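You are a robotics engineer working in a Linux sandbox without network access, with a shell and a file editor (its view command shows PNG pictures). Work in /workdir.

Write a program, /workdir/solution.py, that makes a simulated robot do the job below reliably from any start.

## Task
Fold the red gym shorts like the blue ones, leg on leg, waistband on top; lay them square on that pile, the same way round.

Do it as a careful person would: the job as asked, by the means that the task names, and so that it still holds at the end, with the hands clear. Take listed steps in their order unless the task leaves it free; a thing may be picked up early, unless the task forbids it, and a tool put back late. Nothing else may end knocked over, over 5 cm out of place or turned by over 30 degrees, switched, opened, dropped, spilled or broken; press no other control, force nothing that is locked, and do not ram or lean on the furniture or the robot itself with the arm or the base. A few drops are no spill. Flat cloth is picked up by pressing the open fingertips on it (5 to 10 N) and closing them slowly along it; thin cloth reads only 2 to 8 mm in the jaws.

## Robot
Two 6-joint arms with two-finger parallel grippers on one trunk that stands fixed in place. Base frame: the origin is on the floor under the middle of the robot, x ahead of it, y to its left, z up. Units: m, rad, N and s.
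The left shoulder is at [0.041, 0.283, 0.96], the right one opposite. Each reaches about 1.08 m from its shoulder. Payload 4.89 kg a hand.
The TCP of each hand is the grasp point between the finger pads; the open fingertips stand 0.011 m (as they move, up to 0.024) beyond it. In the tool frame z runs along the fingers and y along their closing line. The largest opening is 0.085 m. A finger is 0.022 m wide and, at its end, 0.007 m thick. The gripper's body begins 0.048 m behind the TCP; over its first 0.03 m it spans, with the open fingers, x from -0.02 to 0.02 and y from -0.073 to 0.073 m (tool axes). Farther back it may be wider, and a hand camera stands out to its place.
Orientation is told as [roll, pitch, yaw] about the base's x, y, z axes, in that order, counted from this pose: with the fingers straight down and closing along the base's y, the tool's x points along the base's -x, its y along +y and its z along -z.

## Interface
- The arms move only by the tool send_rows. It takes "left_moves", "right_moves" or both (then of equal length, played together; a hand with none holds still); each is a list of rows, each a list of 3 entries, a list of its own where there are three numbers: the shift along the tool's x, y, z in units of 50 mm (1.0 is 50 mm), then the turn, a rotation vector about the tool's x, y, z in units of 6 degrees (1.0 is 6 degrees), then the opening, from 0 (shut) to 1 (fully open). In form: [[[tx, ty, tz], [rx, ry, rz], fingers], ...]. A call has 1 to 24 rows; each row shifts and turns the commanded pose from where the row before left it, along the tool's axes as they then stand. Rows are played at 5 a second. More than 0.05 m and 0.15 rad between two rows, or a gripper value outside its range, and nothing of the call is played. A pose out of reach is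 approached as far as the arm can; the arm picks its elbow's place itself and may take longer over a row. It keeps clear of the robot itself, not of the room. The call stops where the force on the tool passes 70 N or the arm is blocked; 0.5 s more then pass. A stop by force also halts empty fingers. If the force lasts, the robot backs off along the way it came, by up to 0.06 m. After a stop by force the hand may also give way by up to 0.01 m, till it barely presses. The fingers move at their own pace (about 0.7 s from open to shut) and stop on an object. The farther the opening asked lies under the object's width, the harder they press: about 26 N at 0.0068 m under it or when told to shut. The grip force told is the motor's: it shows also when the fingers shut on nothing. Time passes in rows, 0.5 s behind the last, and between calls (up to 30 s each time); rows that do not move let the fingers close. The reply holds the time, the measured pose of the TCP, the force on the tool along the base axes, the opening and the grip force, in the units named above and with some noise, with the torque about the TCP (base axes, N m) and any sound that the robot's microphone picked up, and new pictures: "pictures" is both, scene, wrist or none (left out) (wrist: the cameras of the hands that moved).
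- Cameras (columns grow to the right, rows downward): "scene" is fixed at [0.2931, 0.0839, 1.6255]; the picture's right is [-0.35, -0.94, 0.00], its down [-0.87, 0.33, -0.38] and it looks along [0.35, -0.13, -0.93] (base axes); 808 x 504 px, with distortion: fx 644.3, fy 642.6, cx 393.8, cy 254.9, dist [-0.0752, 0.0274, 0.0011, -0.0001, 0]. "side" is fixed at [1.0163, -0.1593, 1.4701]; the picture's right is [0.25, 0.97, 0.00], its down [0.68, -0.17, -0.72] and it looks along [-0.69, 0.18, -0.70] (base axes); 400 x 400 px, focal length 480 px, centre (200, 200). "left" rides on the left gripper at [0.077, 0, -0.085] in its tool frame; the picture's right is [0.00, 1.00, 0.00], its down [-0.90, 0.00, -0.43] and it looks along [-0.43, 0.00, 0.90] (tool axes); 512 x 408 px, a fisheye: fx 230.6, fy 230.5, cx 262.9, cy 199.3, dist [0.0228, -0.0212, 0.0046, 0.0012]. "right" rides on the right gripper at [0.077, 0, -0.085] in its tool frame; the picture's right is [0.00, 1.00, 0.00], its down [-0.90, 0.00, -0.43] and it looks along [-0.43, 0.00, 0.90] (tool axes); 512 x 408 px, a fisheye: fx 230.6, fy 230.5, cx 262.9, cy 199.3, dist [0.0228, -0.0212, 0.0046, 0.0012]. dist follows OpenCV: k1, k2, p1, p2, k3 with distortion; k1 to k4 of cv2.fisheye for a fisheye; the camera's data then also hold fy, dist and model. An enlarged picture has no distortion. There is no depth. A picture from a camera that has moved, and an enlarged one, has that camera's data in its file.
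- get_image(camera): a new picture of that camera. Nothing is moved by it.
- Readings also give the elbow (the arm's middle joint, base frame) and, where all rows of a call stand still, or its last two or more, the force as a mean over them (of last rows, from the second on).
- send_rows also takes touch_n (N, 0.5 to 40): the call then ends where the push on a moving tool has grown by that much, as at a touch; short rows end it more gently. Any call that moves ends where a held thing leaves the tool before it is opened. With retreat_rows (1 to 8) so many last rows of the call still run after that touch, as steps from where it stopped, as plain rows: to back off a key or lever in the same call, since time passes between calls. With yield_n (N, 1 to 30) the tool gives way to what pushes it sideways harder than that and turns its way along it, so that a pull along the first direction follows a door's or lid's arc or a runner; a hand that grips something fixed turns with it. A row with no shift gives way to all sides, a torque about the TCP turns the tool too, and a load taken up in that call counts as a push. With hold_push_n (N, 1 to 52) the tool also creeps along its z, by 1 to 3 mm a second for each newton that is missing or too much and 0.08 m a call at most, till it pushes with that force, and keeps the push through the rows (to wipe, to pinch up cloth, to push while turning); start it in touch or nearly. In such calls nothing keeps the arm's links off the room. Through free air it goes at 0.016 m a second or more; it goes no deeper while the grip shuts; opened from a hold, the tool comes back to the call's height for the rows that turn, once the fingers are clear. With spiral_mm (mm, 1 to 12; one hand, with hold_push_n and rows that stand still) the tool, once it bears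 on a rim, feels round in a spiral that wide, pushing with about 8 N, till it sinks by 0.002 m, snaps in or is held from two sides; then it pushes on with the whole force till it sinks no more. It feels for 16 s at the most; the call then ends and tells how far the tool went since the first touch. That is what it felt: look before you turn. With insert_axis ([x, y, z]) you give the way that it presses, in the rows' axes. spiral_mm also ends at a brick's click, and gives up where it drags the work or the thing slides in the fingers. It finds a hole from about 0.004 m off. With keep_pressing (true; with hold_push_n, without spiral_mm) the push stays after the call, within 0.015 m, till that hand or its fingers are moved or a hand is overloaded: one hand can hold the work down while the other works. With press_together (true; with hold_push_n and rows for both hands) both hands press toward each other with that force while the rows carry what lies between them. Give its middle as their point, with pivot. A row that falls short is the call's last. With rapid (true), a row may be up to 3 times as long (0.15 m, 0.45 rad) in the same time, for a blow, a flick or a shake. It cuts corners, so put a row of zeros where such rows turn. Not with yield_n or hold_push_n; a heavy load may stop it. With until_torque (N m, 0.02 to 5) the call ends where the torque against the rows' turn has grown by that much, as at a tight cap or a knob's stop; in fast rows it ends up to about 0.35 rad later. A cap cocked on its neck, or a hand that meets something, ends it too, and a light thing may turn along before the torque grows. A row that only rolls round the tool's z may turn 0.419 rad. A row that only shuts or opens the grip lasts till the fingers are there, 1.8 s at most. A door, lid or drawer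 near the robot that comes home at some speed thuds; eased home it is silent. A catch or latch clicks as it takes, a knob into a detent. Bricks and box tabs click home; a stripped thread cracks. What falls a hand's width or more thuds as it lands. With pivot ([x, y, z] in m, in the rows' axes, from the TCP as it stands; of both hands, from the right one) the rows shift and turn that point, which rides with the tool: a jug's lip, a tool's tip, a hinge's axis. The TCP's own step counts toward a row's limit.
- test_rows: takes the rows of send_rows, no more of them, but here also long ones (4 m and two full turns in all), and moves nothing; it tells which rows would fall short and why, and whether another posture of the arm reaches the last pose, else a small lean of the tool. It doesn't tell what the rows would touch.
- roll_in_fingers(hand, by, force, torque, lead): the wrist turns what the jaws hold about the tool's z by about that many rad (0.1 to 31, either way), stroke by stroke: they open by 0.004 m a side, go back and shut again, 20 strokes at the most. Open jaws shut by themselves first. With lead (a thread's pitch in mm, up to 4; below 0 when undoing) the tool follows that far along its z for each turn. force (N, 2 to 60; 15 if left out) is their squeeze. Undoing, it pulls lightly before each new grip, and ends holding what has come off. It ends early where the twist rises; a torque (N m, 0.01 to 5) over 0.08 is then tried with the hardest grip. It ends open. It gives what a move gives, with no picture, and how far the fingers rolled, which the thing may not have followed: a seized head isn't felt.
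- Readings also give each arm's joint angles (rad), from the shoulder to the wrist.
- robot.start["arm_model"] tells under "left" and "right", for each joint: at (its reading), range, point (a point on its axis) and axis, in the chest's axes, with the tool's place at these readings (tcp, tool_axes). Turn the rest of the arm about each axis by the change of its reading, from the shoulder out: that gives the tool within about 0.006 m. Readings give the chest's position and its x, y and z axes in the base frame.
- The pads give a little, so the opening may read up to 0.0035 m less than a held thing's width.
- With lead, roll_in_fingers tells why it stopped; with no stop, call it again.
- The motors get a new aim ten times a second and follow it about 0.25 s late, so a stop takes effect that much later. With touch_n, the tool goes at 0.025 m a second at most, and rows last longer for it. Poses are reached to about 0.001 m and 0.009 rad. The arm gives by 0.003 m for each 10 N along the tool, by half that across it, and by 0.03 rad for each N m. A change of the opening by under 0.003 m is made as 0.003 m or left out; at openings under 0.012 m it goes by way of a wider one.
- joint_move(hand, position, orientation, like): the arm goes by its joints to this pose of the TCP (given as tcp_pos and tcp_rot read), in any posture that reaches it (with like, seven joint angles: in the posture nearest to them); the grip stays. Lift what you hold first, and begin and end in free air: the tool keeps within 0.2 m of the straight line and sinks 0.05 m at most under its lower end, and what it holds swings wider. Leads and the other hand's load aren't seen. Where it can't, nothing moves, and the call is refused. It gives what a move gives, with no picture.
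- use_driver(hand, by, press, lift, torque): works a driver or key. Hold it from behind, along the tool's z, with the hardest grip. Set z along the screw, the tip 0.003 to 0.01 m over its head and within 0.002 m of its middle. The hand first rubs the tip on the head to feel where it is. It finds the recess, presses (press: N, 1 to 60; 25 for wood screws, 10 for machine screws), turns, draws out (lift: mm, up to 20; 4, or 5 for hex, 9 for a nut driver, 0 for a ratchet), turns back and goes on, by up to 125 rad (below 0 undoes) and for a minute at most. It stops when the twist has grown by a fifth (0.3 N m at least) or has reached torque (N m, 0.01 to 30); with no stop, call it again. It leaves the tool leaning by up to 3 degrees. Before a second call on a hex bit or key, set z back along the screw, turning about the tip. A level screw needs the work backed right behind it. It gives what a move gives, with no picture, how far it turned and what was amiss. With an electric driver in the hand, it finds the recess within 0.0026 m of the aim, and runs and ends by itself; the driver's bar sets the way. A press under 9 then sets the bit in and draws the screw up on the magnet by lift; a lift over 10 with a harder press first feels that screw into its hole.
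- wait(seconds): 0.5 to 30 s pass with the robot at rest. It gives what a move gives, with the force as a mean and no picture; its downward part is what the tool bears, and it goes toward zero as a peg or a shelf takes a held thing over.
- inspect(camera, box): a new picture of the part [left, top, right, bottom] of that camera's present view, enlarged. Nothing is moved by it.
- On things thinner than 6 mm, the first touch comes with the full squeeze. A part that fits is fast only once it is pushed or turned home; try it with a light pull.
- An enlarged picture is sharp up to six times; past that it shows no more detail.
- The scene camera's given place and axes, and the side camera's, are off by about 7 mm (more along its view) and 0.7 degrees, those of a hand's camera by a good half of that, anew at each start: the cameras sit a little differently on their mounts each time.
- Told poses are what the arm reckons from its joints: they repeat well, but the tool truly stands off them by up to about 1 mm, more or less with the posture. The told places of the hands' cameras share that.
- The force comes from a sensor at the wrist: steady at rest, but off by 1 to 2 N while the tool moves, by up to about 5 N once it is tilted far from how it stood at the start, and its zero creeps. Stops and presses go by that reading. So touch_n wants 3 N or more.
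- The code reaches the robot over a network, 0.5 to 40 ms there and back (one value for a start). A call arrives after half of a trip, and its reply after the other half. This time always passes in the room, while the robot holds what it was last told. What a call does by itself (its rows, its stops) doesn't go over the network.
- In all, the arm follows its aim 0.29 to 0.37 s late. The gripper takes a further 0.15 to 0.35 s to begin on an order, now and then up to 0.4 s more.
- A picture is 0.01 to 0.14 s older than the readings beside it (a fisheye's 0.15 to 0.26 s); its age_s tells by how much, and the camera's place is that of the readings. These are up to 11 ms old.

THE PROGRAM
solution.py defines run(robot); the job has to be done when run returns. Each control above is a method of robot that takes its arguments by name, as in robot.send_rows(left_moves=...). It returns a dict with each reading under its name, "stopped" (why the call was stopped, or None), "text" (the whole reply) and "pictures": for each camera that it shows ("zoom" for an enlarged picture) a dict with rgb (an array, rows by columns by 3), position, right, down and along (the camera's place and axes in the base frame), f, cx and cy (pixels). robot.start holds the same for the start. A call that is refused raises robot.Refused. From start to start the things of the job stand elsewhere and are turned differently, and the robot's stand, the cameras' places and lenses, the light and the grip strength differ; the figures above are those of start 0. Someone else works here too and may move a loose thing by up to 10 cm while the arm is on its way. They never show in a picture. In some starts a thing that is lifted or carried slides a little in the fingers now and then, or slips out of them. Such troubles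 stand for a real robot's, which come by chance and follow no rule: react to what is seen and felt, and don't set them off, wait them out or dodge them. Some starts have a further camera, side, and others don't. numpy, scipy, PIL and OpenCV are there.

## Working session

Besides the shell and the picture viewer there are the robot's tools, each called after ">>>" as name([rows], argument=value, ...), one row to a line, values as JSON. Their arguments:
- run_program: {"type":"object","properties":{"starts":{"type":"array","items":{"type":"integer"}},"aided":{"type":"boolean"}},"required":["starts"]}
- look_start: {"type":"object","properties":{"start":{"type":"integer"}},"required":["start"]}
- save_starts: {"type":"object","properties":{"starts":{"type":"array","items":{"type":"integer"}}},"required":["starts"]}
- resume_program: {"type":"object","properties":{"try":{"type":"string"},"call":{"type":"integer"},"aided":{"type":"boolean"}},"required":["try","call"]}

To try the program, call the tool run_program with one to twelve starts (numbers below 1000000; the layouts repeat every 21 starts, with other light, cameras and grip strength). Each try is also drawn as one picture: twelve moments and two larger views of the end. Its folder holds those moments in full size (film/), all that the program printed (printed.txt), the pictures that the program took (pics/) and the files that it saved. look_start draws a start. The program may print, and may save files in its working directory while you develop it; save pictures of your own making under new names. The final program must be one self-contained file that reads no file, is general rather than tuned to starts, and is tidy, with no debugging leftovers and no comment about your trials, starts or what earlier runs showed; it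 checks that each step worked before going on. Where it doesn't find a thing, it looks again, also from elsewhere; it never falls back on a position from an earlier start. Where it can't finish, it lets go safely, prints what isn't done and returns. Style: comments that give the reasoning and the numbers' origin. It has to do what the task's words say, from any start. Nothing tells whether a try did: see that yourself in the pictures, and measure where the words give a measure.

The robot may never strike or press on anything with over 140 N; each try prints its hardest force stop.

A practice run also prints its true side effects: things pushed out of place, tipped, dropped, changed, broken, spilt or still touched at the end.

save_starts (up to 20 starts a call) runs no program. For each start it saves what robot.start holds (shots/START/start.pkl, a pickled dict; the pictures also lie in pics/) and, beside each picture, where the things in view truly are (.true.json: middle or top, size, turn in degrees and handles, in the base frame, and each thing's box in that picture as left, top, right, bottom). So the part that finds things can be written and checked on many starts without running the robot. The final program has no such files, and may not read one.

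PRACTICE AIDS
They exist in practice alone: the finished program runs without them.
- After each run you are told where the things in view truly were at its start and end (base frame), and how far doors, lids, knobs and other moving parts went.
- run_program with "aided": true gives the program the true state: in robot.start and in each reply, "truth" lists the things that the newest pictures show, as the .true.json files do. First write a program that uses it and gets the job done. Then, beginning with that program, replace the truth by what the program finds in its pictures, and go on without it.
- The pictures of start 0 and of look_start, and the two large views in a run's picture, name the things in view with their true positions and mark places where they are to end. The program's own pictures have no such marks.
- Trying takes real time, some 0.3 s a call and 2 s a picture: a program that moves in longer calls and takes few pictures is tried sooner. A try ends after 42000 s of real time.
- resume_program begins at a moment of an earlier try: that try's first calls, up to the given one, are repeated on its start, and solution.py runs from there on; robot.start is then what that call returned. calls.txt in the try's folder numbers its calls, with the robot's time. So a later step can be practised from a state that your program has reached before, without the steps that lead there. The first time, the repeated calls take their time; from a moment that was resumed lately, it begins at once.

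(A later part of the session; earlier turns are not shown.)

View /tmp/a.png

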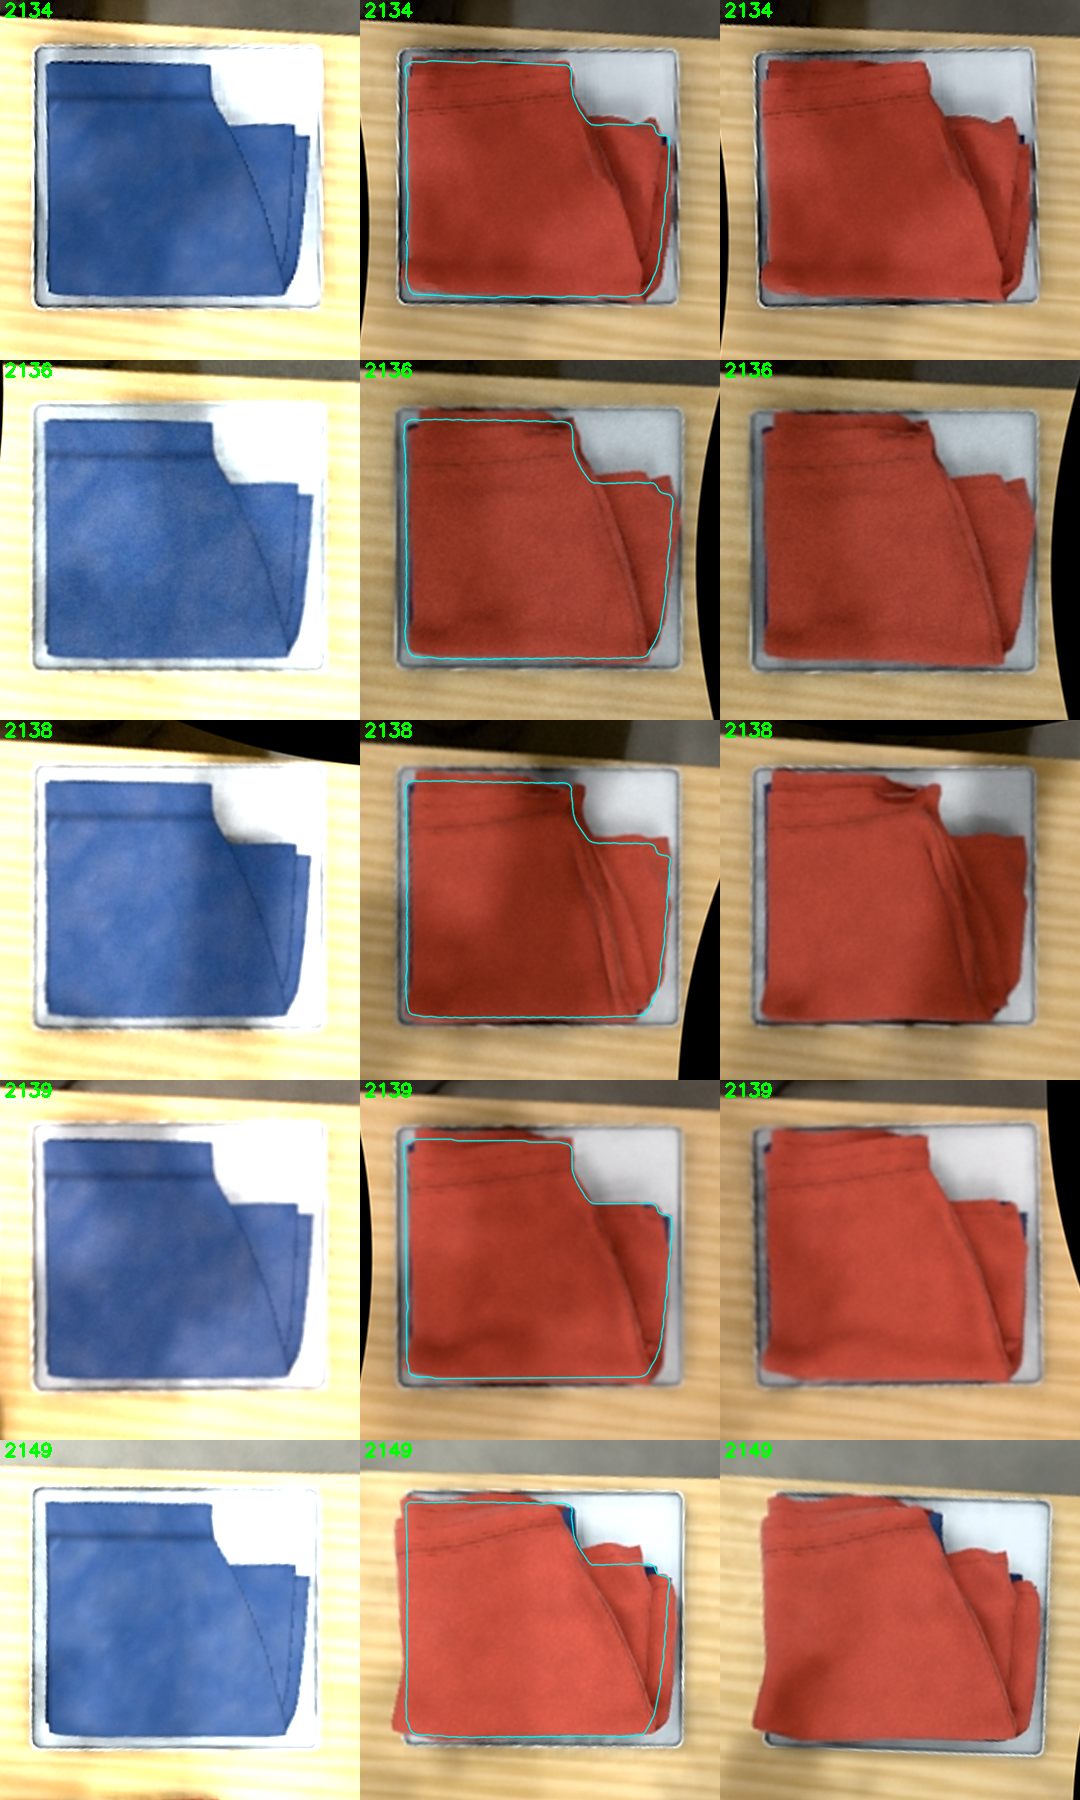

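```bash
cd /workdir; for s in 2133 2135 2137 2140 2141 2144 2145; do echo "== $s last: $(ls runs/027_start$s/pics | grep png | tail -1)"; cat runs/027_start$s/printed.txt | tail -6; done; python3 - <<'EOF'
import cv2,glob,numpy as np
cols=[]
for s in (2133,2135,2137,2140,2141,2144,2145):
    ims=[]
    for p in sorted(glob.glob(f'/workdir/runs/027_start{s}/pics/*.png'))[-3:]:
        im=cv2.resize(cv2.imread(p),(230,184),interpolation=cv2.INTER_AREA);cv2.putText(im,f"{s} {p.split('/')[-1][:5]}",(3,14),0,0.5,(0,255,0),2);ims.append(im)
    cols.append(np.vstack(ims))
cv2.imwrite('/tmp/a.png',np.hstack(cols))
EOF
```

```text
== 2133 last: 211_left.png
Going back a step: the cloth slipped out of the fingers.
== 2135 last: 211_right.png
Going back a step: no corner of the shorts is within reach.
Going back a step: no corner of the shorts is within reach.
== 2137 last: 197_right.png
Going back a step: the shorts do not lie square on the pile.
== 2140 last: 204_right.png
Going back a step: the upper leg does not lie smooth.
Going back a step: no corner of the shorts is within reach.
== 2141 last: 204_right.png
Going back a step: the upper leg does not lie smooth.
== 2144 last: 218_left.png
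Going back a step: the hands did not get to their goal.
== 2145 last: 204_left.png
Going back a step: the legs do not lie on each other.
```

View /tmp/a.png

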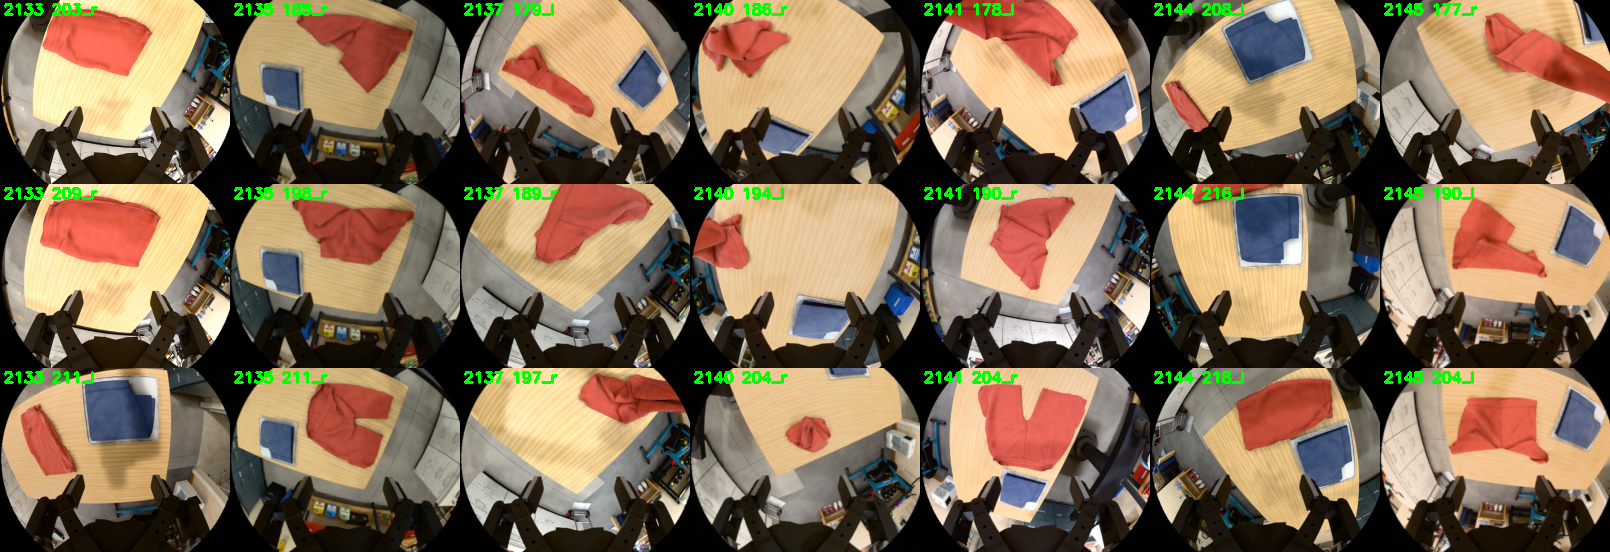

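>>> run_program(starts=[2154,2156,2158,2161,2162,2163,2164,2165,2166,2168,2172,2174])

```text
start 2154: the program ran to its end; ended at 375 s after 146 calls; force stops 0; side effects: none; picture: runs/028_start2154/film.png
truly, at the start (base frame, m): red gym shorts middle [0.798, -0.404, 0.782], its own corners (two of the hem, then the upper outer ends) [[0.842, -0.411, 0.751], [0.828, -0.288, 0.752], [0.723, -0.289, 0.756], [0.701, -0.418, 0.752]], the middle of its top edge [0.768, -0.33, 0.751], 18% lying open; folded blue shorts middle [0.641, 0.16, 0.778], turned 97.0 degrees; folded blue shorts middle [0.651, 0.163, 0.762], turned 95.0 degrees; linen tray middle [0.639, 0.156, 0.756], turned 96.0 degrees
truly, at the end (base frame, m): red gym shorts middle [0.657, 0.153, 0.796], its own corners (two of the hem, then the upper outer ends) [[0.565, 0.303, 0.79], [0.591, 0.31, 0.79], [0.514, 0.173, 0.821], [0.513, 0.199, 0.796]], the middle of its top edge [0.521, 0.014, 0.786], 30% lying open
Going back a step: the cloth slipped out of the fingers.
The shorts lie folded on the pile, each edge within 7 mm of the pile's.

start 2156: the program ran to its end; ended at 691 s after 279 calls; force stops 0; side effects: none; picture: runs/028_start2156/film.png
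truly, at the start (base frame, m): red gym shorts middle [0.871, -0.212, 0.782], its own corners (two of the hem, then the upper outer ends) [[0.832, -0.192, 0.751], [0.808, -0.314, 0.751], [0.909, -0.344, 0.756], [0.967, -0.227, 0.752]], the middle of its top edge [0.878, -0.292, 0.751], 18% lying open; folded blue shorts middle [0.9, -0.65, 0.778], turned -86.0 degrees; folded blue shorts middle [0.891, -0.652, 0.762], turned -88.0 degrees
truly, at the end (base frame, m): red gym shorts middle [0.882, -0.622, 0.798], its own corners (two of the hem, then the upper outer ends) [[0.977, -0.777, 0.793], [0.924, -0.758, 0.8], [1.03, -0.655, 0.81], [1.004, -0.639, 0.812]], the middle of its top edge [1.023, -0.483, 0.798], 30% lying open
Going back a step: the shorts do not lie square on the pile.
The shorts lie folded on the pile, each edge within 5 mm of the pile's.

start 2158: the program ran to its end; ended at 487 s after 188 calls; force stops 0; side effects: none; picture: runs/028_start2158/film.png
truly, at the start (base frame, m): red gym shorts middle [0.595, -0.047, 0.782], its own corners (two of the hem, then the upper outer ends) [[0.633, -0.068, 0.751], [0.66, 0.053, 0.751], [0.559, 0.086, 0.756], [0.498, -0.029, 0.752]], the middle of its top edge [0.59, 0.032, 0.751], 19% lying open
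truly, at the end (base frame, m): red gym shorts middle [0.629, 0.549, 0.798], its own corners (two of the hem, then the upper outer ends) [[0.604, 0.692, 0.788], [0.555, 0.706, 0.798], [0.47, 0.577, 0.801], [0.497, 0.614, 0.794]], the middle of its top edge [0.484, 0.429, 0.815], 29% lying open
Going back a step: the legs do not lie on each other.
The shorts lie folded on the pile, each edge within 8 mm of the pile's.

start 2161: the program ran to its end; ended at 365 s after 147 calls; force stops 0; side effects: none; picture: runs/028_start2161/film.png
truly, at the start (base frame, m): red gym shorts middle [0.613, 0.026, 0.782], its own corners (two of the hem, then the upper outer ends) [[0.62, -0.017, 0.751], [0.732, 0.035, 0.751], [0.697, 0.135, 0.756], [0.568, 0.113, 0.752]], the middle of its top edge [0.673, 0.079, 0.751], 18% lying open
truly, at the end (base frame, m): red gym shorts middle [0.987, 0.32, 0.798], its own corners (two of the hem, then the upper outer ends) [[1.099, 0.448, 0.788], [1.068, 0.47, 0.809], [0.939, 0.46, 0.799], [0.941, 0.47, 0.81]], the middle of its top edge [0.79, 0.367, 0.803], 30% lying open
Going back a step: the cloth slipped out of the fingers.
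The shorts lie folded on the pile, each edge within 8 mm of the pile's.

start 2162: the program ran to its end; ended at 288 s after 116 calls; force stops 0; side effects: none; picture: runs/028_start2162/film.png
truly, at the start (base frame, m): red gym shorts middle [0.764, -0.35, 0.782], its own corners (two of the hem, then the upper outer ends) [[0.808, -0.345, 0.751], [0.761, -0.23, 0.752], [0.659, -0.261, 0.756], [0.675, -0.39, 0.752]], the middle of its top edge [0.715, -0.287, 0.751], 19% lying open; folded blue shorts middle [0.685, 0.178, 0.778], turned 88.0 degrees; folded blue shorts middle [0.695, 0.182, 0.762], turned 86.0 degrees; linen tray middle [0.682, 0.175, 0.756], turned 87.0 degrees
truly, at the end (base frame, m): red gym shorts middle [0.697, 0.172, 0.798], its own corners (two of the hem, then the upper outer ends) [[0.65, 0.329, 0.787], [0.617, 0.34, 0.793], [0.569, 0.227, 0.809], [0.554, 0.22, 0.818]], the middle of its top edge [0.547, 0.038, 0.792], 30% lying open
The shorts lie folded on the pile, each edge within 5 mm of the pile's.

start 2163: the program ran to its end; ended at 243 s after 105 calls; force stops 0; side effects: none; picture: runs/028_start2163/film.png
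truly, at the start (base frame, m): red gym shorts middle [0.638, 0.086, 0.782], its own corners (two of the hem, then the upper outer ends) [[0.657, 0.047, 0.751], [0.751, 0.127, 0.751], [0.691, 0.214, 0.756], [0.572, 0.159, 0.752]], the middle of its top edge [0.683, 0.153, 0.751], 18% lying open
truly, at the end (base frame, m): red gym shorts middle [0.969, 0.407, 0.798], its own corners (two of the hem, then the upper outer ends) [[1.04, 0.584, 0.798], [1.003, 0.579, 0.798], [0.89, 0.526, 0.788], [0.887, 0.539, 0.802]], the middle of its top edge [0.772, 0.393, 0.808], 30% lying open
The shorts lie folded on the pile, each edge within 7 mm of the pile's.

start 2164: the program ran to its end; ended at 388 s after 147 calls; force stops 0; side effects: none; picture: runs/028_start2164/film.png
truly, at the start (base frame, m): red gym shorts middle [0.828, -0.392, 0.782], its own corners (two of the hem, then the upper outer ends) [[0.872, -0.394, 0.751], [0.845, -0.273, 0.751], [0.74, -0.287, 0.756], [0.733, -0.417, 0.752]], the middle of its top edge [0.79, -0.322, 0.751], 19% lying open; folded blue shorts middle [0.653, 0.165, 0.778], turned 99.0 degrees; folded blue shorts middle [0.662, 0.17, 0.762], turned 97.0 degrees; linen tray middle [0.651, 0.161, 0.756], turned 98.0 degrees
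truly, at the end (base frame, m): red gym shorts middle [0.669, 0.166, 0.798], its own corners (two of the hem, then the upper outer ends) [[0.576, 0.301, 0.799], [0.595, 0.326, 0.795], [0.536, 0.19, 0.832], [0.518, 0.195, 0.801]], the middle of its top edge [0.53, 0.019, 0.794], 30% lying open
Going back a step: the cloth slipped out of the fingers.
The shorts lie folded on the pile, each edge within 8 mm of the pile's.

start 2165: the program ran to its end; ended at 736 s after 289 calls; force stops 0; side effects: none; picture: runs/028_start2165/film.png
truly, at the start (base frame, m): red gym shorts middle [0.778, 0.224, 0.782], its own corners (two of the hem, then the upper outer ends) [[0.822, 0.23, 0.751], [0.774, 0.344, 0.752], [0.673, 0.313, 0.756], [0.69, 0.183, 0.752]], the middle of its top edge [0.728, 0.286, 0.751], 19% lying open
truly, at the end (base frame, m): red gym shorts middle [0.647, 0.742, 0.798], its own corners (two of the hem, then the upper outer ends) [[0.55, 0.87, 0.79], [0.581, 0.903, 0.791], [0.513, 0.742, 0.812], [0.497, 0.775, 0.793]], the middle of its top edge [0.512, 0.596, 0.793], 29% lying open
Going back a step: the upper leg does not lie smooth.
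Going back a step: the shorts do not lie square on the pile.
The shorts lie folded on the pile, each edge within 8 mm of the pile's.

start 2166: the program ran to its end; ended at 299 s after 121 calls; force stops 0; side effects: none; picture: runs/028_start2166/film.png
truly, at the start (base frame, m): red gym shorts middle [0.744, -0.1, 0.782], its own corners (two of the hem, then the upper outer ends) [[0.779, -0.126, 0.751], [0.824, -0.011, 0.751], [0.729, 0.037, 0.756], [0.651, -0.068, 0.752]], the middle of its top edge [0.751, -0.02, 0.751], 19% lying open; folded blue shorts middle [0.726, 0.395, 0.778], turned 82.0 degrees; folded blue shorts middle [0.737, 0.391, 0.762], turned 80.0 degrees; linen tray middle [0.723, 0.392, 0.756], turned 81.0 degrees
truly, at the end (base frame, m): red gym shorts middle [0.747, 0.382, 0.799], its own corners (two of the hem, then the upper outer ends) [[0.688, 0.553, 0.796], [0.727, 0.549, 0.788], [0.59, 0.439, 0.808], [0.616, 0.451, 0.797]], the middle of its top edge [0.579, 0.267, 0.793], 31% lying open
The shorts lie folded on the pile, each edge within 7 mm of the pile's.

start 2168: the program ran to its end; ended at 355 s after 140 calls; force stops 0; side effects: none; picture: runs/028_start2168/film.png
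truly, at the start (base frame, m): red gym shorts middle [0.527, -0.526, 0.782], its own corners (two of the hem, then the upper outer ends) [[0.569, -0.535, 0.751], [0.561, -0.411, 0.752], [0.455, -0.409, 0.756], [0.429, -0.536, 0.752]], the middle of its top edge [0.499, -0.451, 0.751], 19% lying open; folded blue shorts middle [0.649, 0.07, 0.778], turned 83.0 degrees; folded blue shorts middle [0.659, 0.071, 0.762], turned 82.0 degrees; linen tray middle [0.646, 0.067, 0.756], turned 83.0 degrees
truly, at the end (base frame, m): red gym shorts middle [0.668, 0.057, 0.798], its own corners (two of the hem, then the upper outer ends) [[0.623, 0.23, 0.788], [0.597, 0.216, 0.807], [0.517, 0.107, 0.802], [0.54, 0.097, 0.805]], the middle of its top edge [0.503, -0.062, 0.808], 30% lying open
The shorts lie folded on the pile, each edge within 9 mm of the pile's.

start 2172: the program ran to its end; ended at 377 s after 148 calls; force stops 0; side effects: none; picture: runs/028_start2172/film.png
truly, at the start (base frame, m): red gym shorts middle [0.746, 0.246, 0.782], its own corners (two of the hem, then the upper outer ends) [[0.789, 0.237, 0.751], [0.779, 0.361, 0.752], [0.673, 0.363, 0.756], [0.649, 0.234, 0.752]], the middle of its top edge [0.718, 0.32, 0.751], 19% lying open; folded blue shorts middle [0.668, 0.791, 0.778], turned 93.0 degrees; folded blue shorts middle [0.677, 0.797, 0.762], turned 91.0 degrees
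truly, at the end (base frame, m): red gym shorts middle [0.681, 0.772, 0.797], its own corners (two of the hem, then the upper outer ends) [[0.609, 0.939, 0.794], [0.649, 0.914, 0.788], [0.547, 0.803, 0.83], [0.528, 0.816, 0.794]], the middle of its top edge [0.53, 0.637, 0.798], 30% lying open
The shorts lie folded on the pile, each edge within 11 mm of the pile's.

start 2174: the program ran to its end; ended at 373 s after 142 calls; force stops 0; side effects: none; picture: runs/028_start2174/film.png
truly, at the start (base frame, m): red gym shorts middle [0.66, 0.004, 0.782], its own corners (two of the hem, then the upper outer ends) [[0.704, 0.002, 0.751], [0.676, 0.123, 0.751], [0.571, 0.109, 0.756], [0.566, -0.021, 0.752]], the middle of its top edge [0.622, 0.074, 0.751], 18% lying open; folded blue shorts middle [0.513, 0.534, 0.778], turned 92.0 degrees; folded blue shorts middle [0.524, 0.535, 0.762], turned 90.0 degrees; linen tray middle [0.51, 0.531, 0.756], turned 91.0 degrees
truly, at the end (base frame, m): red gym shorts middle [0.527, 0.517, 0.8], its own corners (two of the hem, then the upper outer ends) [[0.451, 0.676, 0.787], [0.488, 0.679, 0.788], [0.383, 0.556, 0.797], [0.404, 0.541, 0.814]], the middle of its top edge [0.375, 0.385, 0.788], 30% lying open; folded blue shorts middle [0.513, 0.534, 0.778], turned 92.0 degrees; folded blue shorts middle [0.524, 0.535, 0.762], turned 90.0 degrees; linen tray middle [0.51, 0.531, 0.756], turned 91.0 degrees
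The shorts lie folded on the pile, each edge within 12 mm of the pile's.
```

```bash
cd /workdir; cmp solution.py final_v4.py && cmp solution.py runs/028_start2154/solution.py && echo same; python3 dev/tops.py 28 | grep beyond; cat runs/028_*/printed.txt runs/027_start{2134,2136,2138,2139,2149}/printed.txt | grep -v "lie folded" | sort | uniq -c
```

```text
same
2154 s/161_left.png s/172_left.png 2 beyond fold,y-,waist,y+ [ 3. 11. 12. -2.] max out 18, max in 8
2156 /303_right.png /316_right.png 3 beyond fold,y-,waist,y+ [6. 5. 9. 2.] max out 19, max in 11
2158 s/204_left.png s/217_left.png 3 beyond fold,y-,waist,y+ [ 5.  9. 15.  7.] max out 16, max in 13
2161 s/170_left.png s/182_left.png 1 beyond fold,y-,waist,y+ [ 6. 16.  2. -4.] max out 22, max in 15
2162 s/130_left.png s/143_left.png 2 beyond fold,y-,waist,y+ [ 3. 10.  5.  2.] max out 21, max in 4
2163 s/111_left.png s/125_left.png 3 beyond fold,y-,waist,y+ [ 5. 13. -3.  5.] max out 23, max in 10
2164 s/162_left.png s/172_left.png 2 beyond fold,y-,waist,y+ [10. 11. 12. -2.] max out 12, max in 13
2165 s/315_left.png s/327_left.png 3 beyond fold,y-,waist,y+ [-1.  7. 11. -3.] max out 11, max in 12
2166 s/137_left.png s/150_left.png 2 beyond fold,y-,waist,y+ [ 8.  9. 11.  5.] max out 13, max in 12
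2168 s/159_left.png s/171_left.png 2 beyond fold,y-,waist,y+ [8. 0. 3. 6.] max out 9, max in 12
2172 s/160_left.png s/173_left.png 3 beyond fold,y-,waist,y+ [ 6.  7. 13. -5.] max out 14, max in 8
2174 s/163_left.png s/175_left.png 1 beyond fold,y-,waist,y+ [ 7. 11. 15.  1.] max out 14, max in 3
      5 Going back a step: the cloth slipped out of the fingers.
      1 Going back a step: the legs do not lie on each other.
      2 Going back a step: the shorts do not lie square on the pile.
      2 Going back a step: the upper leg does not lie smooth.
```

View /tmp/a.png

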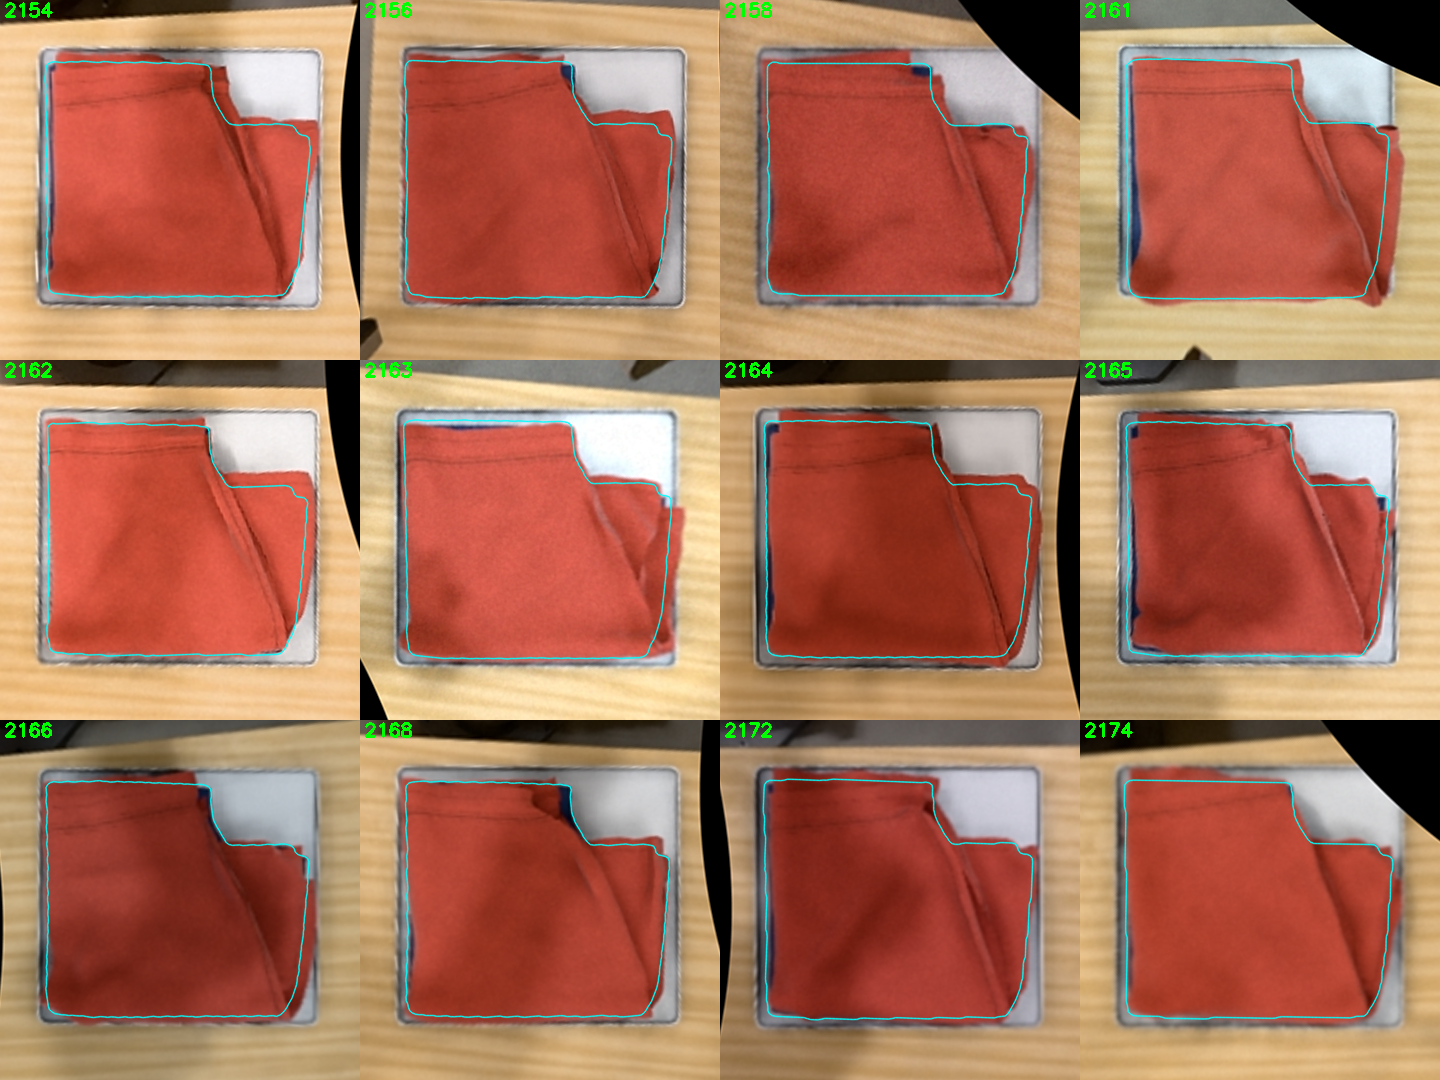

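```bash
cd /workdir && cmp solution.py final_v4.py && echo same && wc solution.py && python -c "import ast;ast.parse(open('solution.py').read());print('ok')" && ls && ls dev src && grep -n -i -E "open\(|np\.load|pickle|imwrite|DEV|truth|start [0-9]|trial" solution.py | head -20
```

```text
same
 1545 10440 84563 solution.py
ok
build.sh
buildr.sh
dev
final.sh
final_v1.py
final_v2.py
final_v3.py
final_v4.py
pics
runs
shots
solution.py
src
src_v1
src_v2
src_v3
src_v4
src_v5
src_v6
start0
dev:
all.sh
band.py
e1.py
e2.py
e3.py
e4.py
e5.py
e6.py
e7.py
ed.py
ends.py
ev.sh
fake.py
feas.py
fitsheet.py
geo.py
legs.py
legs2.py
legs3.py
lg.sh
lib0.py
lower.py
maps.pkl
maps.py
mont.py
opens.py
pic.py
pic2.py
piles.py
plans.py
pred.py
rec.py
res.py
seq.py
sheet.py
spreads.py
t1.py
t2.py
t3.py
t3b.py
tops.py
try.py
tuck.py
x1.py
x2.py
x3.py
x4.py
x5.py
y1.py

src:
0_head.py
a_base.py
b2_pattern.py
b_bench.py
c_open.py
d_run.py
1133:            return self.go_on_from_open(fit)
1143:    def go_on_from_open(self, fit):
```

```bash
cd /workdir && sed -n 1,330p solution.py
```

```text
"""Folds the red gym shorts like the blue ones and lays them square on that pile.

1. The hands' cameras find the table, the pile and the crumpled shorts; a touch gives the table's height.
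2. The shorts are opened out by their own weight: hung by far corners, then by the hems, then by the waist.
3. One side seam is carried over onto the other: leg on leg.
4. Lifted by the ends of the cross fold, they double up in the air and are laid on the pile, waistband on top.

The cloth is looked at after every step, and a step that did not work is done again. Where the tray
cramps the work, or one hand cannot reach it, it is slid along the table and afterwards slid back.
Lengths are in m, angles in rad and forces in N.
"""

from collections import Counter
from functools import cached_property

import cv2
import numpy as np
from scipy import ndimage
from scipy.optimize import least_squares, minimize
from scipy.spatial.transform import Rotation

HANDS = ("left", "right")
OTHER = {"left": "right", "right": "left"}
SIDE = {"left": 1.0, "right": -1.0}
FINGERS_DOWN = np.diag([-1.0, 1.0, -1.0])  # the tool's axes at roll = pitch = yaw = 0
FULL_OPENING = 0.085
TIP = 0.024  # the shut fingertips stand this far beyond the TCP
AIR = 0.045  # kept between the two arms


class Failed(Exception):
    """The job cannot be finished; the text says what is left undone."""


class Setback(Exception):
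    """A step did not work: look again and go on from what is seen."""


# ---------------------------------------------------------------- plane geometry

def unit(v):
    v = np.asarray(v, float)
    return v / np.maximum(np.linalg.norm(v, axis=-1, keepdims=True), 1e-9)


def norm(v):
    return np.linalg.norm(v, axis=-1)


def along(angle):
    return np.stack([np.cos(angle), np.sin(angle)], -1)


def angle_of(v):
    return np.arctan2(v[..., 1], v[..., 0])


def left_of(v):
    return np.stack([-v[..., 1], v[..., 0]], -1)


def wrap(angle, period=2 * np.pi):
    return (angle + period / 2) % period - period / 2


def placed(points, place):
    """Points of a shape (n, 2) put at one or many places (..., 3: x, y, turn)."""
    points, place = np.asarray(points, float), np.asarray(place, float)
    if points.ndim > 1:
        place = place[..., None, :]
    ex = along(place[..., 2])
    return place[..., :2] + points[..., :1] * ex + points[..., 1:] * left_of(ex)


def unplaced(points, place):
    ex = along(place[2])
    return (np.asarray(points) - place[:2]) @ np.stack([ex, left_of(ex)], -1)


def lack(have, want):
    """A cost that grows with the square of what is missing."""
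    return np.maximum(want - have, 0) ** 2


def resampled(polygon, step):
    """Evenly spaced points round a closed polygon."""
    ring = np.vstack([polygon, polygon[:1]])
    run = np.r_[0, np.cumsum(norm(np.diff(ring, axis=0)))]
    at = np.linspace(0, run[-1], max(int(run[-1] / step), 3), endpoint=False)
    return np.stack([np.interp(at, run, ring[:, k]) for k in (0, 1)], -1)


# ---------------------------------------------------------------- pictures

def project(camera, points):
    """Pixels of base-frame points in a hand's fisheye, and whether each is in clear view."""
    ray = points - camera["position"]
    x, y, z = (ray @ camera[axis] for axis in ("right", "down", "along"))
    radius = np.hypot(x, y) + 1e-12
    angle = np.arctan2(radius, z)
    k, a2 = camera["dist"], angle ** 2
    scale = angle * (1 + a2 * (k[0] + a2 * (k[1] + a2 * (k[2] + a2 * k[3])))) / radius
    u, v = x * scale * camera["f"] + camera["cx"], y * scale * camera["fy"] + camera["cy"]
    rows, columns = camera["rgb"].shape[:2]
    clear = (angle < 1.08) & (u > 1) & (u < columns - 2) & (v > 1) & (v < rows - 2)  # the lens is black past 1.08 rad
    if camera.get("shut"):
        # The shut fingertips enter the picture at y/z = 0.1, and their links fall away to both sides.
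        return u, v, clear & (y < np.maximum(0.08 * z, 0.55 * np.abs(x)))
    # The open ones enter at y/z = 0.18 and x/z = +-0.33; between them the view is free down to the palm, at y/z = 0.7.
    return u, v, clear & ((y < 0.13 * z) | ((np.abs(x) < 0.26 * z) & (y < 0.55 * z)))


class Grid:
    """Square cells on a level plane; cell [i, j] lies at corner + (i, j) * cell."""

    def __init__(self, middle, half_size, cell):
        half_size = np.broadcast_to(half_size, 2)
        self.corner, self.cell = np.asarray(middle) - half_size, cell
        self.shape = tuple(np.round(2 * half_size / cell).astype(int))

    def points(self):
        return self.corner + np.moveaxis(np.indices(self.shape), 0, -1) * self.cell

    def sample(self, values, points):
        index = np.moveaxis((np.asarray(points) - self.corner) / self.cell, -1, 0)
        found = ndimage.map_coordinates(values, index.reshape(2, -1), float, order=1, mode="nearest")
        return found.reshape(index.shape[1:])

    def filled(self, polygon):
        mask = np.zeros(self.shape, np.uint8)
        corners = np.round((polygon - self.corner)[:, ::-1] / self.cell * 16).astype(np.int32)
        return cv2.fillPoly(mask, [corners], 1, shift=4) > 0

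    def depth(self, mask):
        """Distance from the mask's edge, positive inside."""
        inside, outside = (cv2.distanceTransform(m.astype(np.uint8), cv2.DIST_L2, 5) for m in (mask, ~mask))
        return np.where(mask, inside - 0.5, 0.5 - outside) * self.cell


class TopView:
    """A picture redrawn as seen from straight above, true to scale at one height."""

    def __init__(self, camera, grid, height):
        self.grid, self.eye, self.height = grid, camera["position"], height
        u, v, self.clear = project(camera, np.dstack([grid.points(), np.full(grid.shape, height)]))
        smooth = cv2.GaussianBlur(camera["rgb"].astype(np.float32), (0, 0), 0.7)
        self.rgb = cv2.remap(smooth, u.astype(np.float32), v.astype(np.float32), cv2.INTER_LINEAR)

    def red(self):
        # (R - 2G + B) / R is about 0.5 on red cloth and 0 or less on wood and grey, in any light.
        r, g, b = np.moveaxis(self.rgb, -1, 0)
        return self.clear & (r - 2 * g + b > 0.2 * r + 3) & (r > 1.25 * b)

    def blue(self):
        # Navy has green nearer to red than to blue, unlike the arms' pale blue caps or teal paint.
        r, g, b = np.moveaxis(self.rgb, -1, 0)
        return self.clear & (b - r > 0.17 * b + 3) & (b - g > 0.9 * (g - r)) & (b - g > 0.12 * b)

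    def yellowness(self):
        r, g, b = np.moveaxis(self.rgb, -1, 0)
        return (np.minimum(r, g) - b) / (g + 10)

    def red_rim(self):
        """The points at which the red cloth is seen to end."""
        red = ndimage.binary_closing(ndimage.binary_opening(self.red()))
        return self.grid.points()[red & ~ndimage.binary_erosion(red) & ndimage.binary_erosion(self.clear, iterations=3)]

    def overhang(self, point, outward):
        """How far beyond this point the red cloth ends, or None if that edge is not in view."""
        steps = np.arange(-0.06, 0.07, 0.001)
        strip = point + steps[:, None, None] * outward + np.linspace(-0.015, 0.015, 5)[:, None] * left_of(outward)
        seen = self.grid.sample(self.clear, strip).min(1) > 0.99
        red = self.grid.sample(self.red(), strip[seen]).mean(1)
        if len(red) < 20 or red[0] < 0.9 or red[-1] > 0.1:
            return None
        return steps[seen][0] + 0.001 * red.sum()


class Patch:
    """The largest connected piece of a mask in a top view."""

    def __init__(self, view, mask):
        self.view, self.grid = view, view.grid
        labels, count = ndimage.label(ndimage.binary_opening(mask))
        self.area = 0.0
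        if count == 0:
            return
        self.mask = ndimage.binary_fill_holes(labels == 1 + np.argmax(np.bincount(labels.ravel())[1:]))
        self.points = self.grid.points()[self.mask]
        self.area = len(self.points) * self.grid.cell ** 2
        self.middle = self.points.mean(0)
        self.depth = self.grid.depth(self.mask)
        rim = cv2.findContours(self.mask.astype(np.uint8), cv2.RETR_EXTERNAL, cv2.CHAIN_APPROX_NONE)[0][0]
        rim = ndimage.gaussian_filter1d(rim[:, 0, ::-1] * self.grid.cell, 1.0, axis=0, mode="wrap")
        self.outline = resampled(self.grid.corner + rim, 0.004)
        hidden = ~ndimage.binary_erosion(view.clear, iterations=2)
        self.whole = not (hidden & self.mask).any()

    def inside(self, points):
        return self.grid.sample(self.depth, points)

    def inward(self, point, radius=0.04):
        """The way from a point of the outline into the patch."""
        return unit(self.points[norm(self.points - point) < radius].mean(0) - point)

    def creases(self):
        """The cells, away from the edge, that are 4 % lighter or darker than the cloth 0.01 m round them.
        The arms' shadows are too soft for that, and the picture's grain is too fine."""
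        light, cloth = np.log(self.view.rgb[..., 0] + 10), (self.depth > 0.006).astype(float)
        total, weight = (ndimage.gaussian_filter(values, 0.01 / self.grid.cell) for values in (light * cloth, cloth))
        contrast = ndimage.gaussian_filter(light, 1.0) - total / np.maximum(weight, 1e-3)
        return self.grid.points()[(np.abs(contrast) > 0.04) & (self.depth > 0.02)]

    def corners(self, arm=0.035, widest=2.3):
        """Jutting corners as (point, angle between the outline's two sides), sharpest first."""
        k = int(arm / 0.004)
        before, after = (np.roll(self.outline, s, 0) - self.outline for s in (k, -k))
        angle = (angle_of(before) - angle_of(after)) % (2 * np.pi)
        sharpest = (angle == ndimage.minimum_filter1d(angle, k + 1, mode="wrap")) & (angle < widest)
        return sorted(zip(self.outline[sharpest], angle[sharpest]), key=lambda corner: corner[1])


# ---------------------------------------------------------------- arms

def pose_at(xy, z, yaw, lean=(0.0, 0.0)):
    """A pose is x, y, z of the shut fingertips, a yaw and a lean (the level way that the fingers
    slant, as long as the slant's angle)."""
    return np.array([xy[0], xy[1], z, yaw, lean[0], lean[1]], float)


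def raised(pose, by):
    return pose + [0, 0, by, 0, 0, 0]


def shorter(opening):
    """How much shorter open fingers are than shut ones: they swing on links of 0.057 m."""
    return 0.057 - np.sqrt(0.057 ** 2 - (opening / 2 - 0.006) ** 2)


def skew_of(pair):
    """How far the line between the hands' points is turned from side by side."""
    return wrap(angle_of(pair["left"] - pair["right"]) - np.pi / 2)


def finger_axis(lean):
    angle = norm(lean)[..., None]
    return np.concatenate([np.sinc(angle / np.pi) * lean, -np.cos(angle)], -1)


def tool_axes(pose):
    slant = np.stack([pose[..., 5], -pose[..., 4], 0 * pose[..., 4]], -1)
    spin = pose[..., 3:4] * [0, 0, 1.0]
    return (Rotation.from_rotvec(slant) * Rotation.from_rotvec(spin)).as_matrix() @ FINGERS_DOWN


class Arm:
    """Reach and shape of one arm, elbow up, from the link sizes in the robot's own model."""

    # From the fingertips, in the tool's axes: flange, palm, fingers, both knuckles and the camera.
    HAND = np.array([(0, 0, -0.19), (0, 0, -0.12), (0, 0, -0.02), (0, 0.04, -0.085), (0, -0.04, -0.085),
                     (0.077, 0, -0.115)])
    RADII = np.array([0.085] * 4 + [0.05] * 8 + [0.045, 0.045, 0.025, 0.03, 0.03, 0.03])

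    def __init__(self, hand, start):
        model = start["arm_model"][hand]
        point, across = np.array(model["point"]), np.array(model["axis"][1])
        flat = point - np.outer(point @ across, across)
        self.foot = point[0] + start["chest position"]
        self.upper, self.fore = norm(flat[3] - flat[1]), norm(flat[4] - flat[3])
        self.offset = (point[0] - point[5]) @ across
        self.knuckle, to_tcp = np.abs(np.array(model["axis"][5:]) @ (model["tcp"] - point[5]))
        self.hand = to_tcp + TIP
        self.span = self.upper + self.fore - 0.008  # short of a straight elbow, where the joints race
        self.folded = 0.18  # any nearer, and the wrist meets the shoulder's housing

    def heading(self, xy):
        return angle_of(np.asarray(xy)[..., :2] - self.foot[:2])

    def swivel(self, xy):
        """The way the arm's plane runs with the wrist over xy; the wrist's roll is counted from it."""
        distance = np.maximum(norm(np.asarray(xy)[..., :2] - self.foot[:2]), abs(self.offset))
        return self.heading(xy) + np.arcsin(self.offset / distance)

    def _wrist(self, pose):
        fingers = finger_axis(pose[..., 4:])
        centre = pose[..., :3] - self.hand * fingers
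        turn = self.swivel(centre)
        across = np.stack([-np.sin(turn), np.cos(turn), 0 * turn], -1)
        inner = centre - self.knuckle * unit(np.cross(fingers, across))
        return inner + self.offset * across, inner, centre

    def _stretch(self, pose):
        return norm(self._wrist(pose)[0] - self.foot)

    def slack(self, pose):
        """Reach to spare in a pose, outward or inward."""
        stretch = self._stretch(pose)
        return np.minimum(self.span - stretch, stretch - self.folded)

    def spare(self, xy, z, slant):
        """Level reach to spare at many points, with the fingers slanting outward by that angle."""
        rise = z + self.hand * np.cos(slant) - self.knuckle * np.sin(slant) - self.foot[2]
        out = np.sqrt(self.span ** 2 - rise ** 2) + self.hand * np.sin(slant) + self.knuckle * np.cos(slant)
        return np.hypot(out, self.offset) - norm(xy - self.foot[:2])

    def reaching(self, poses):
        """The poses with the fingers slanted just as far as it takes to reach them, and with the
        wrist's roll kept within its range of 3.05 rad."""
        poses = np.array(poses, float)
        out = along(self.heading(poses))
        for _ in range(40):
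            stretch = self._stretch(poses)
            short = (norm(poses[:, 4:]) < 1.1) * (stretch - np.clip(stretch, self.folded, self.span))
            if np.abs(short).max() < 0.0005:
                break
            poses[:, 4:] += np.clip(short / self.hand, -0.1, 0.1)[:, None] * out
        swivel = self.swivel(poses)
        poses[:, 3] = np.clip(poses[:, 3], swivel - 2.85, swivel + 2.85)
        return poses

    def balls(self, pose):
        """Centres of balls (of RADII) that cover the upper arm, the forearm, the wrist, the hand and its camera."""
        wrist, inner, centre = self._wrist(pose)
        span = np.minimum(norm(wrist - self.foot), self.upper + self.fore - 1e-4)[..., None]
        line = unit(wrist - self.foot)
        ahead = (self.upper ** 2 - self.fore ** 2 + span ** 2) / (2 * span)
        up = unit([0, 0, 1.0] - line * line[..., 2:])
        elbow = self.foot + ahead * line + np.sqrt(np.maximum(self.upper ** 2 - ahead ** 2, 0)) * up
        hand = pose[..., None, :3] + self.HAND @ np.swapaxes(tool_axes(pose), -1, -2)
        aside = (inner - wrist)[..., None, :]  # the upper arm is set off from the arm's plane as far as the wrist is
```

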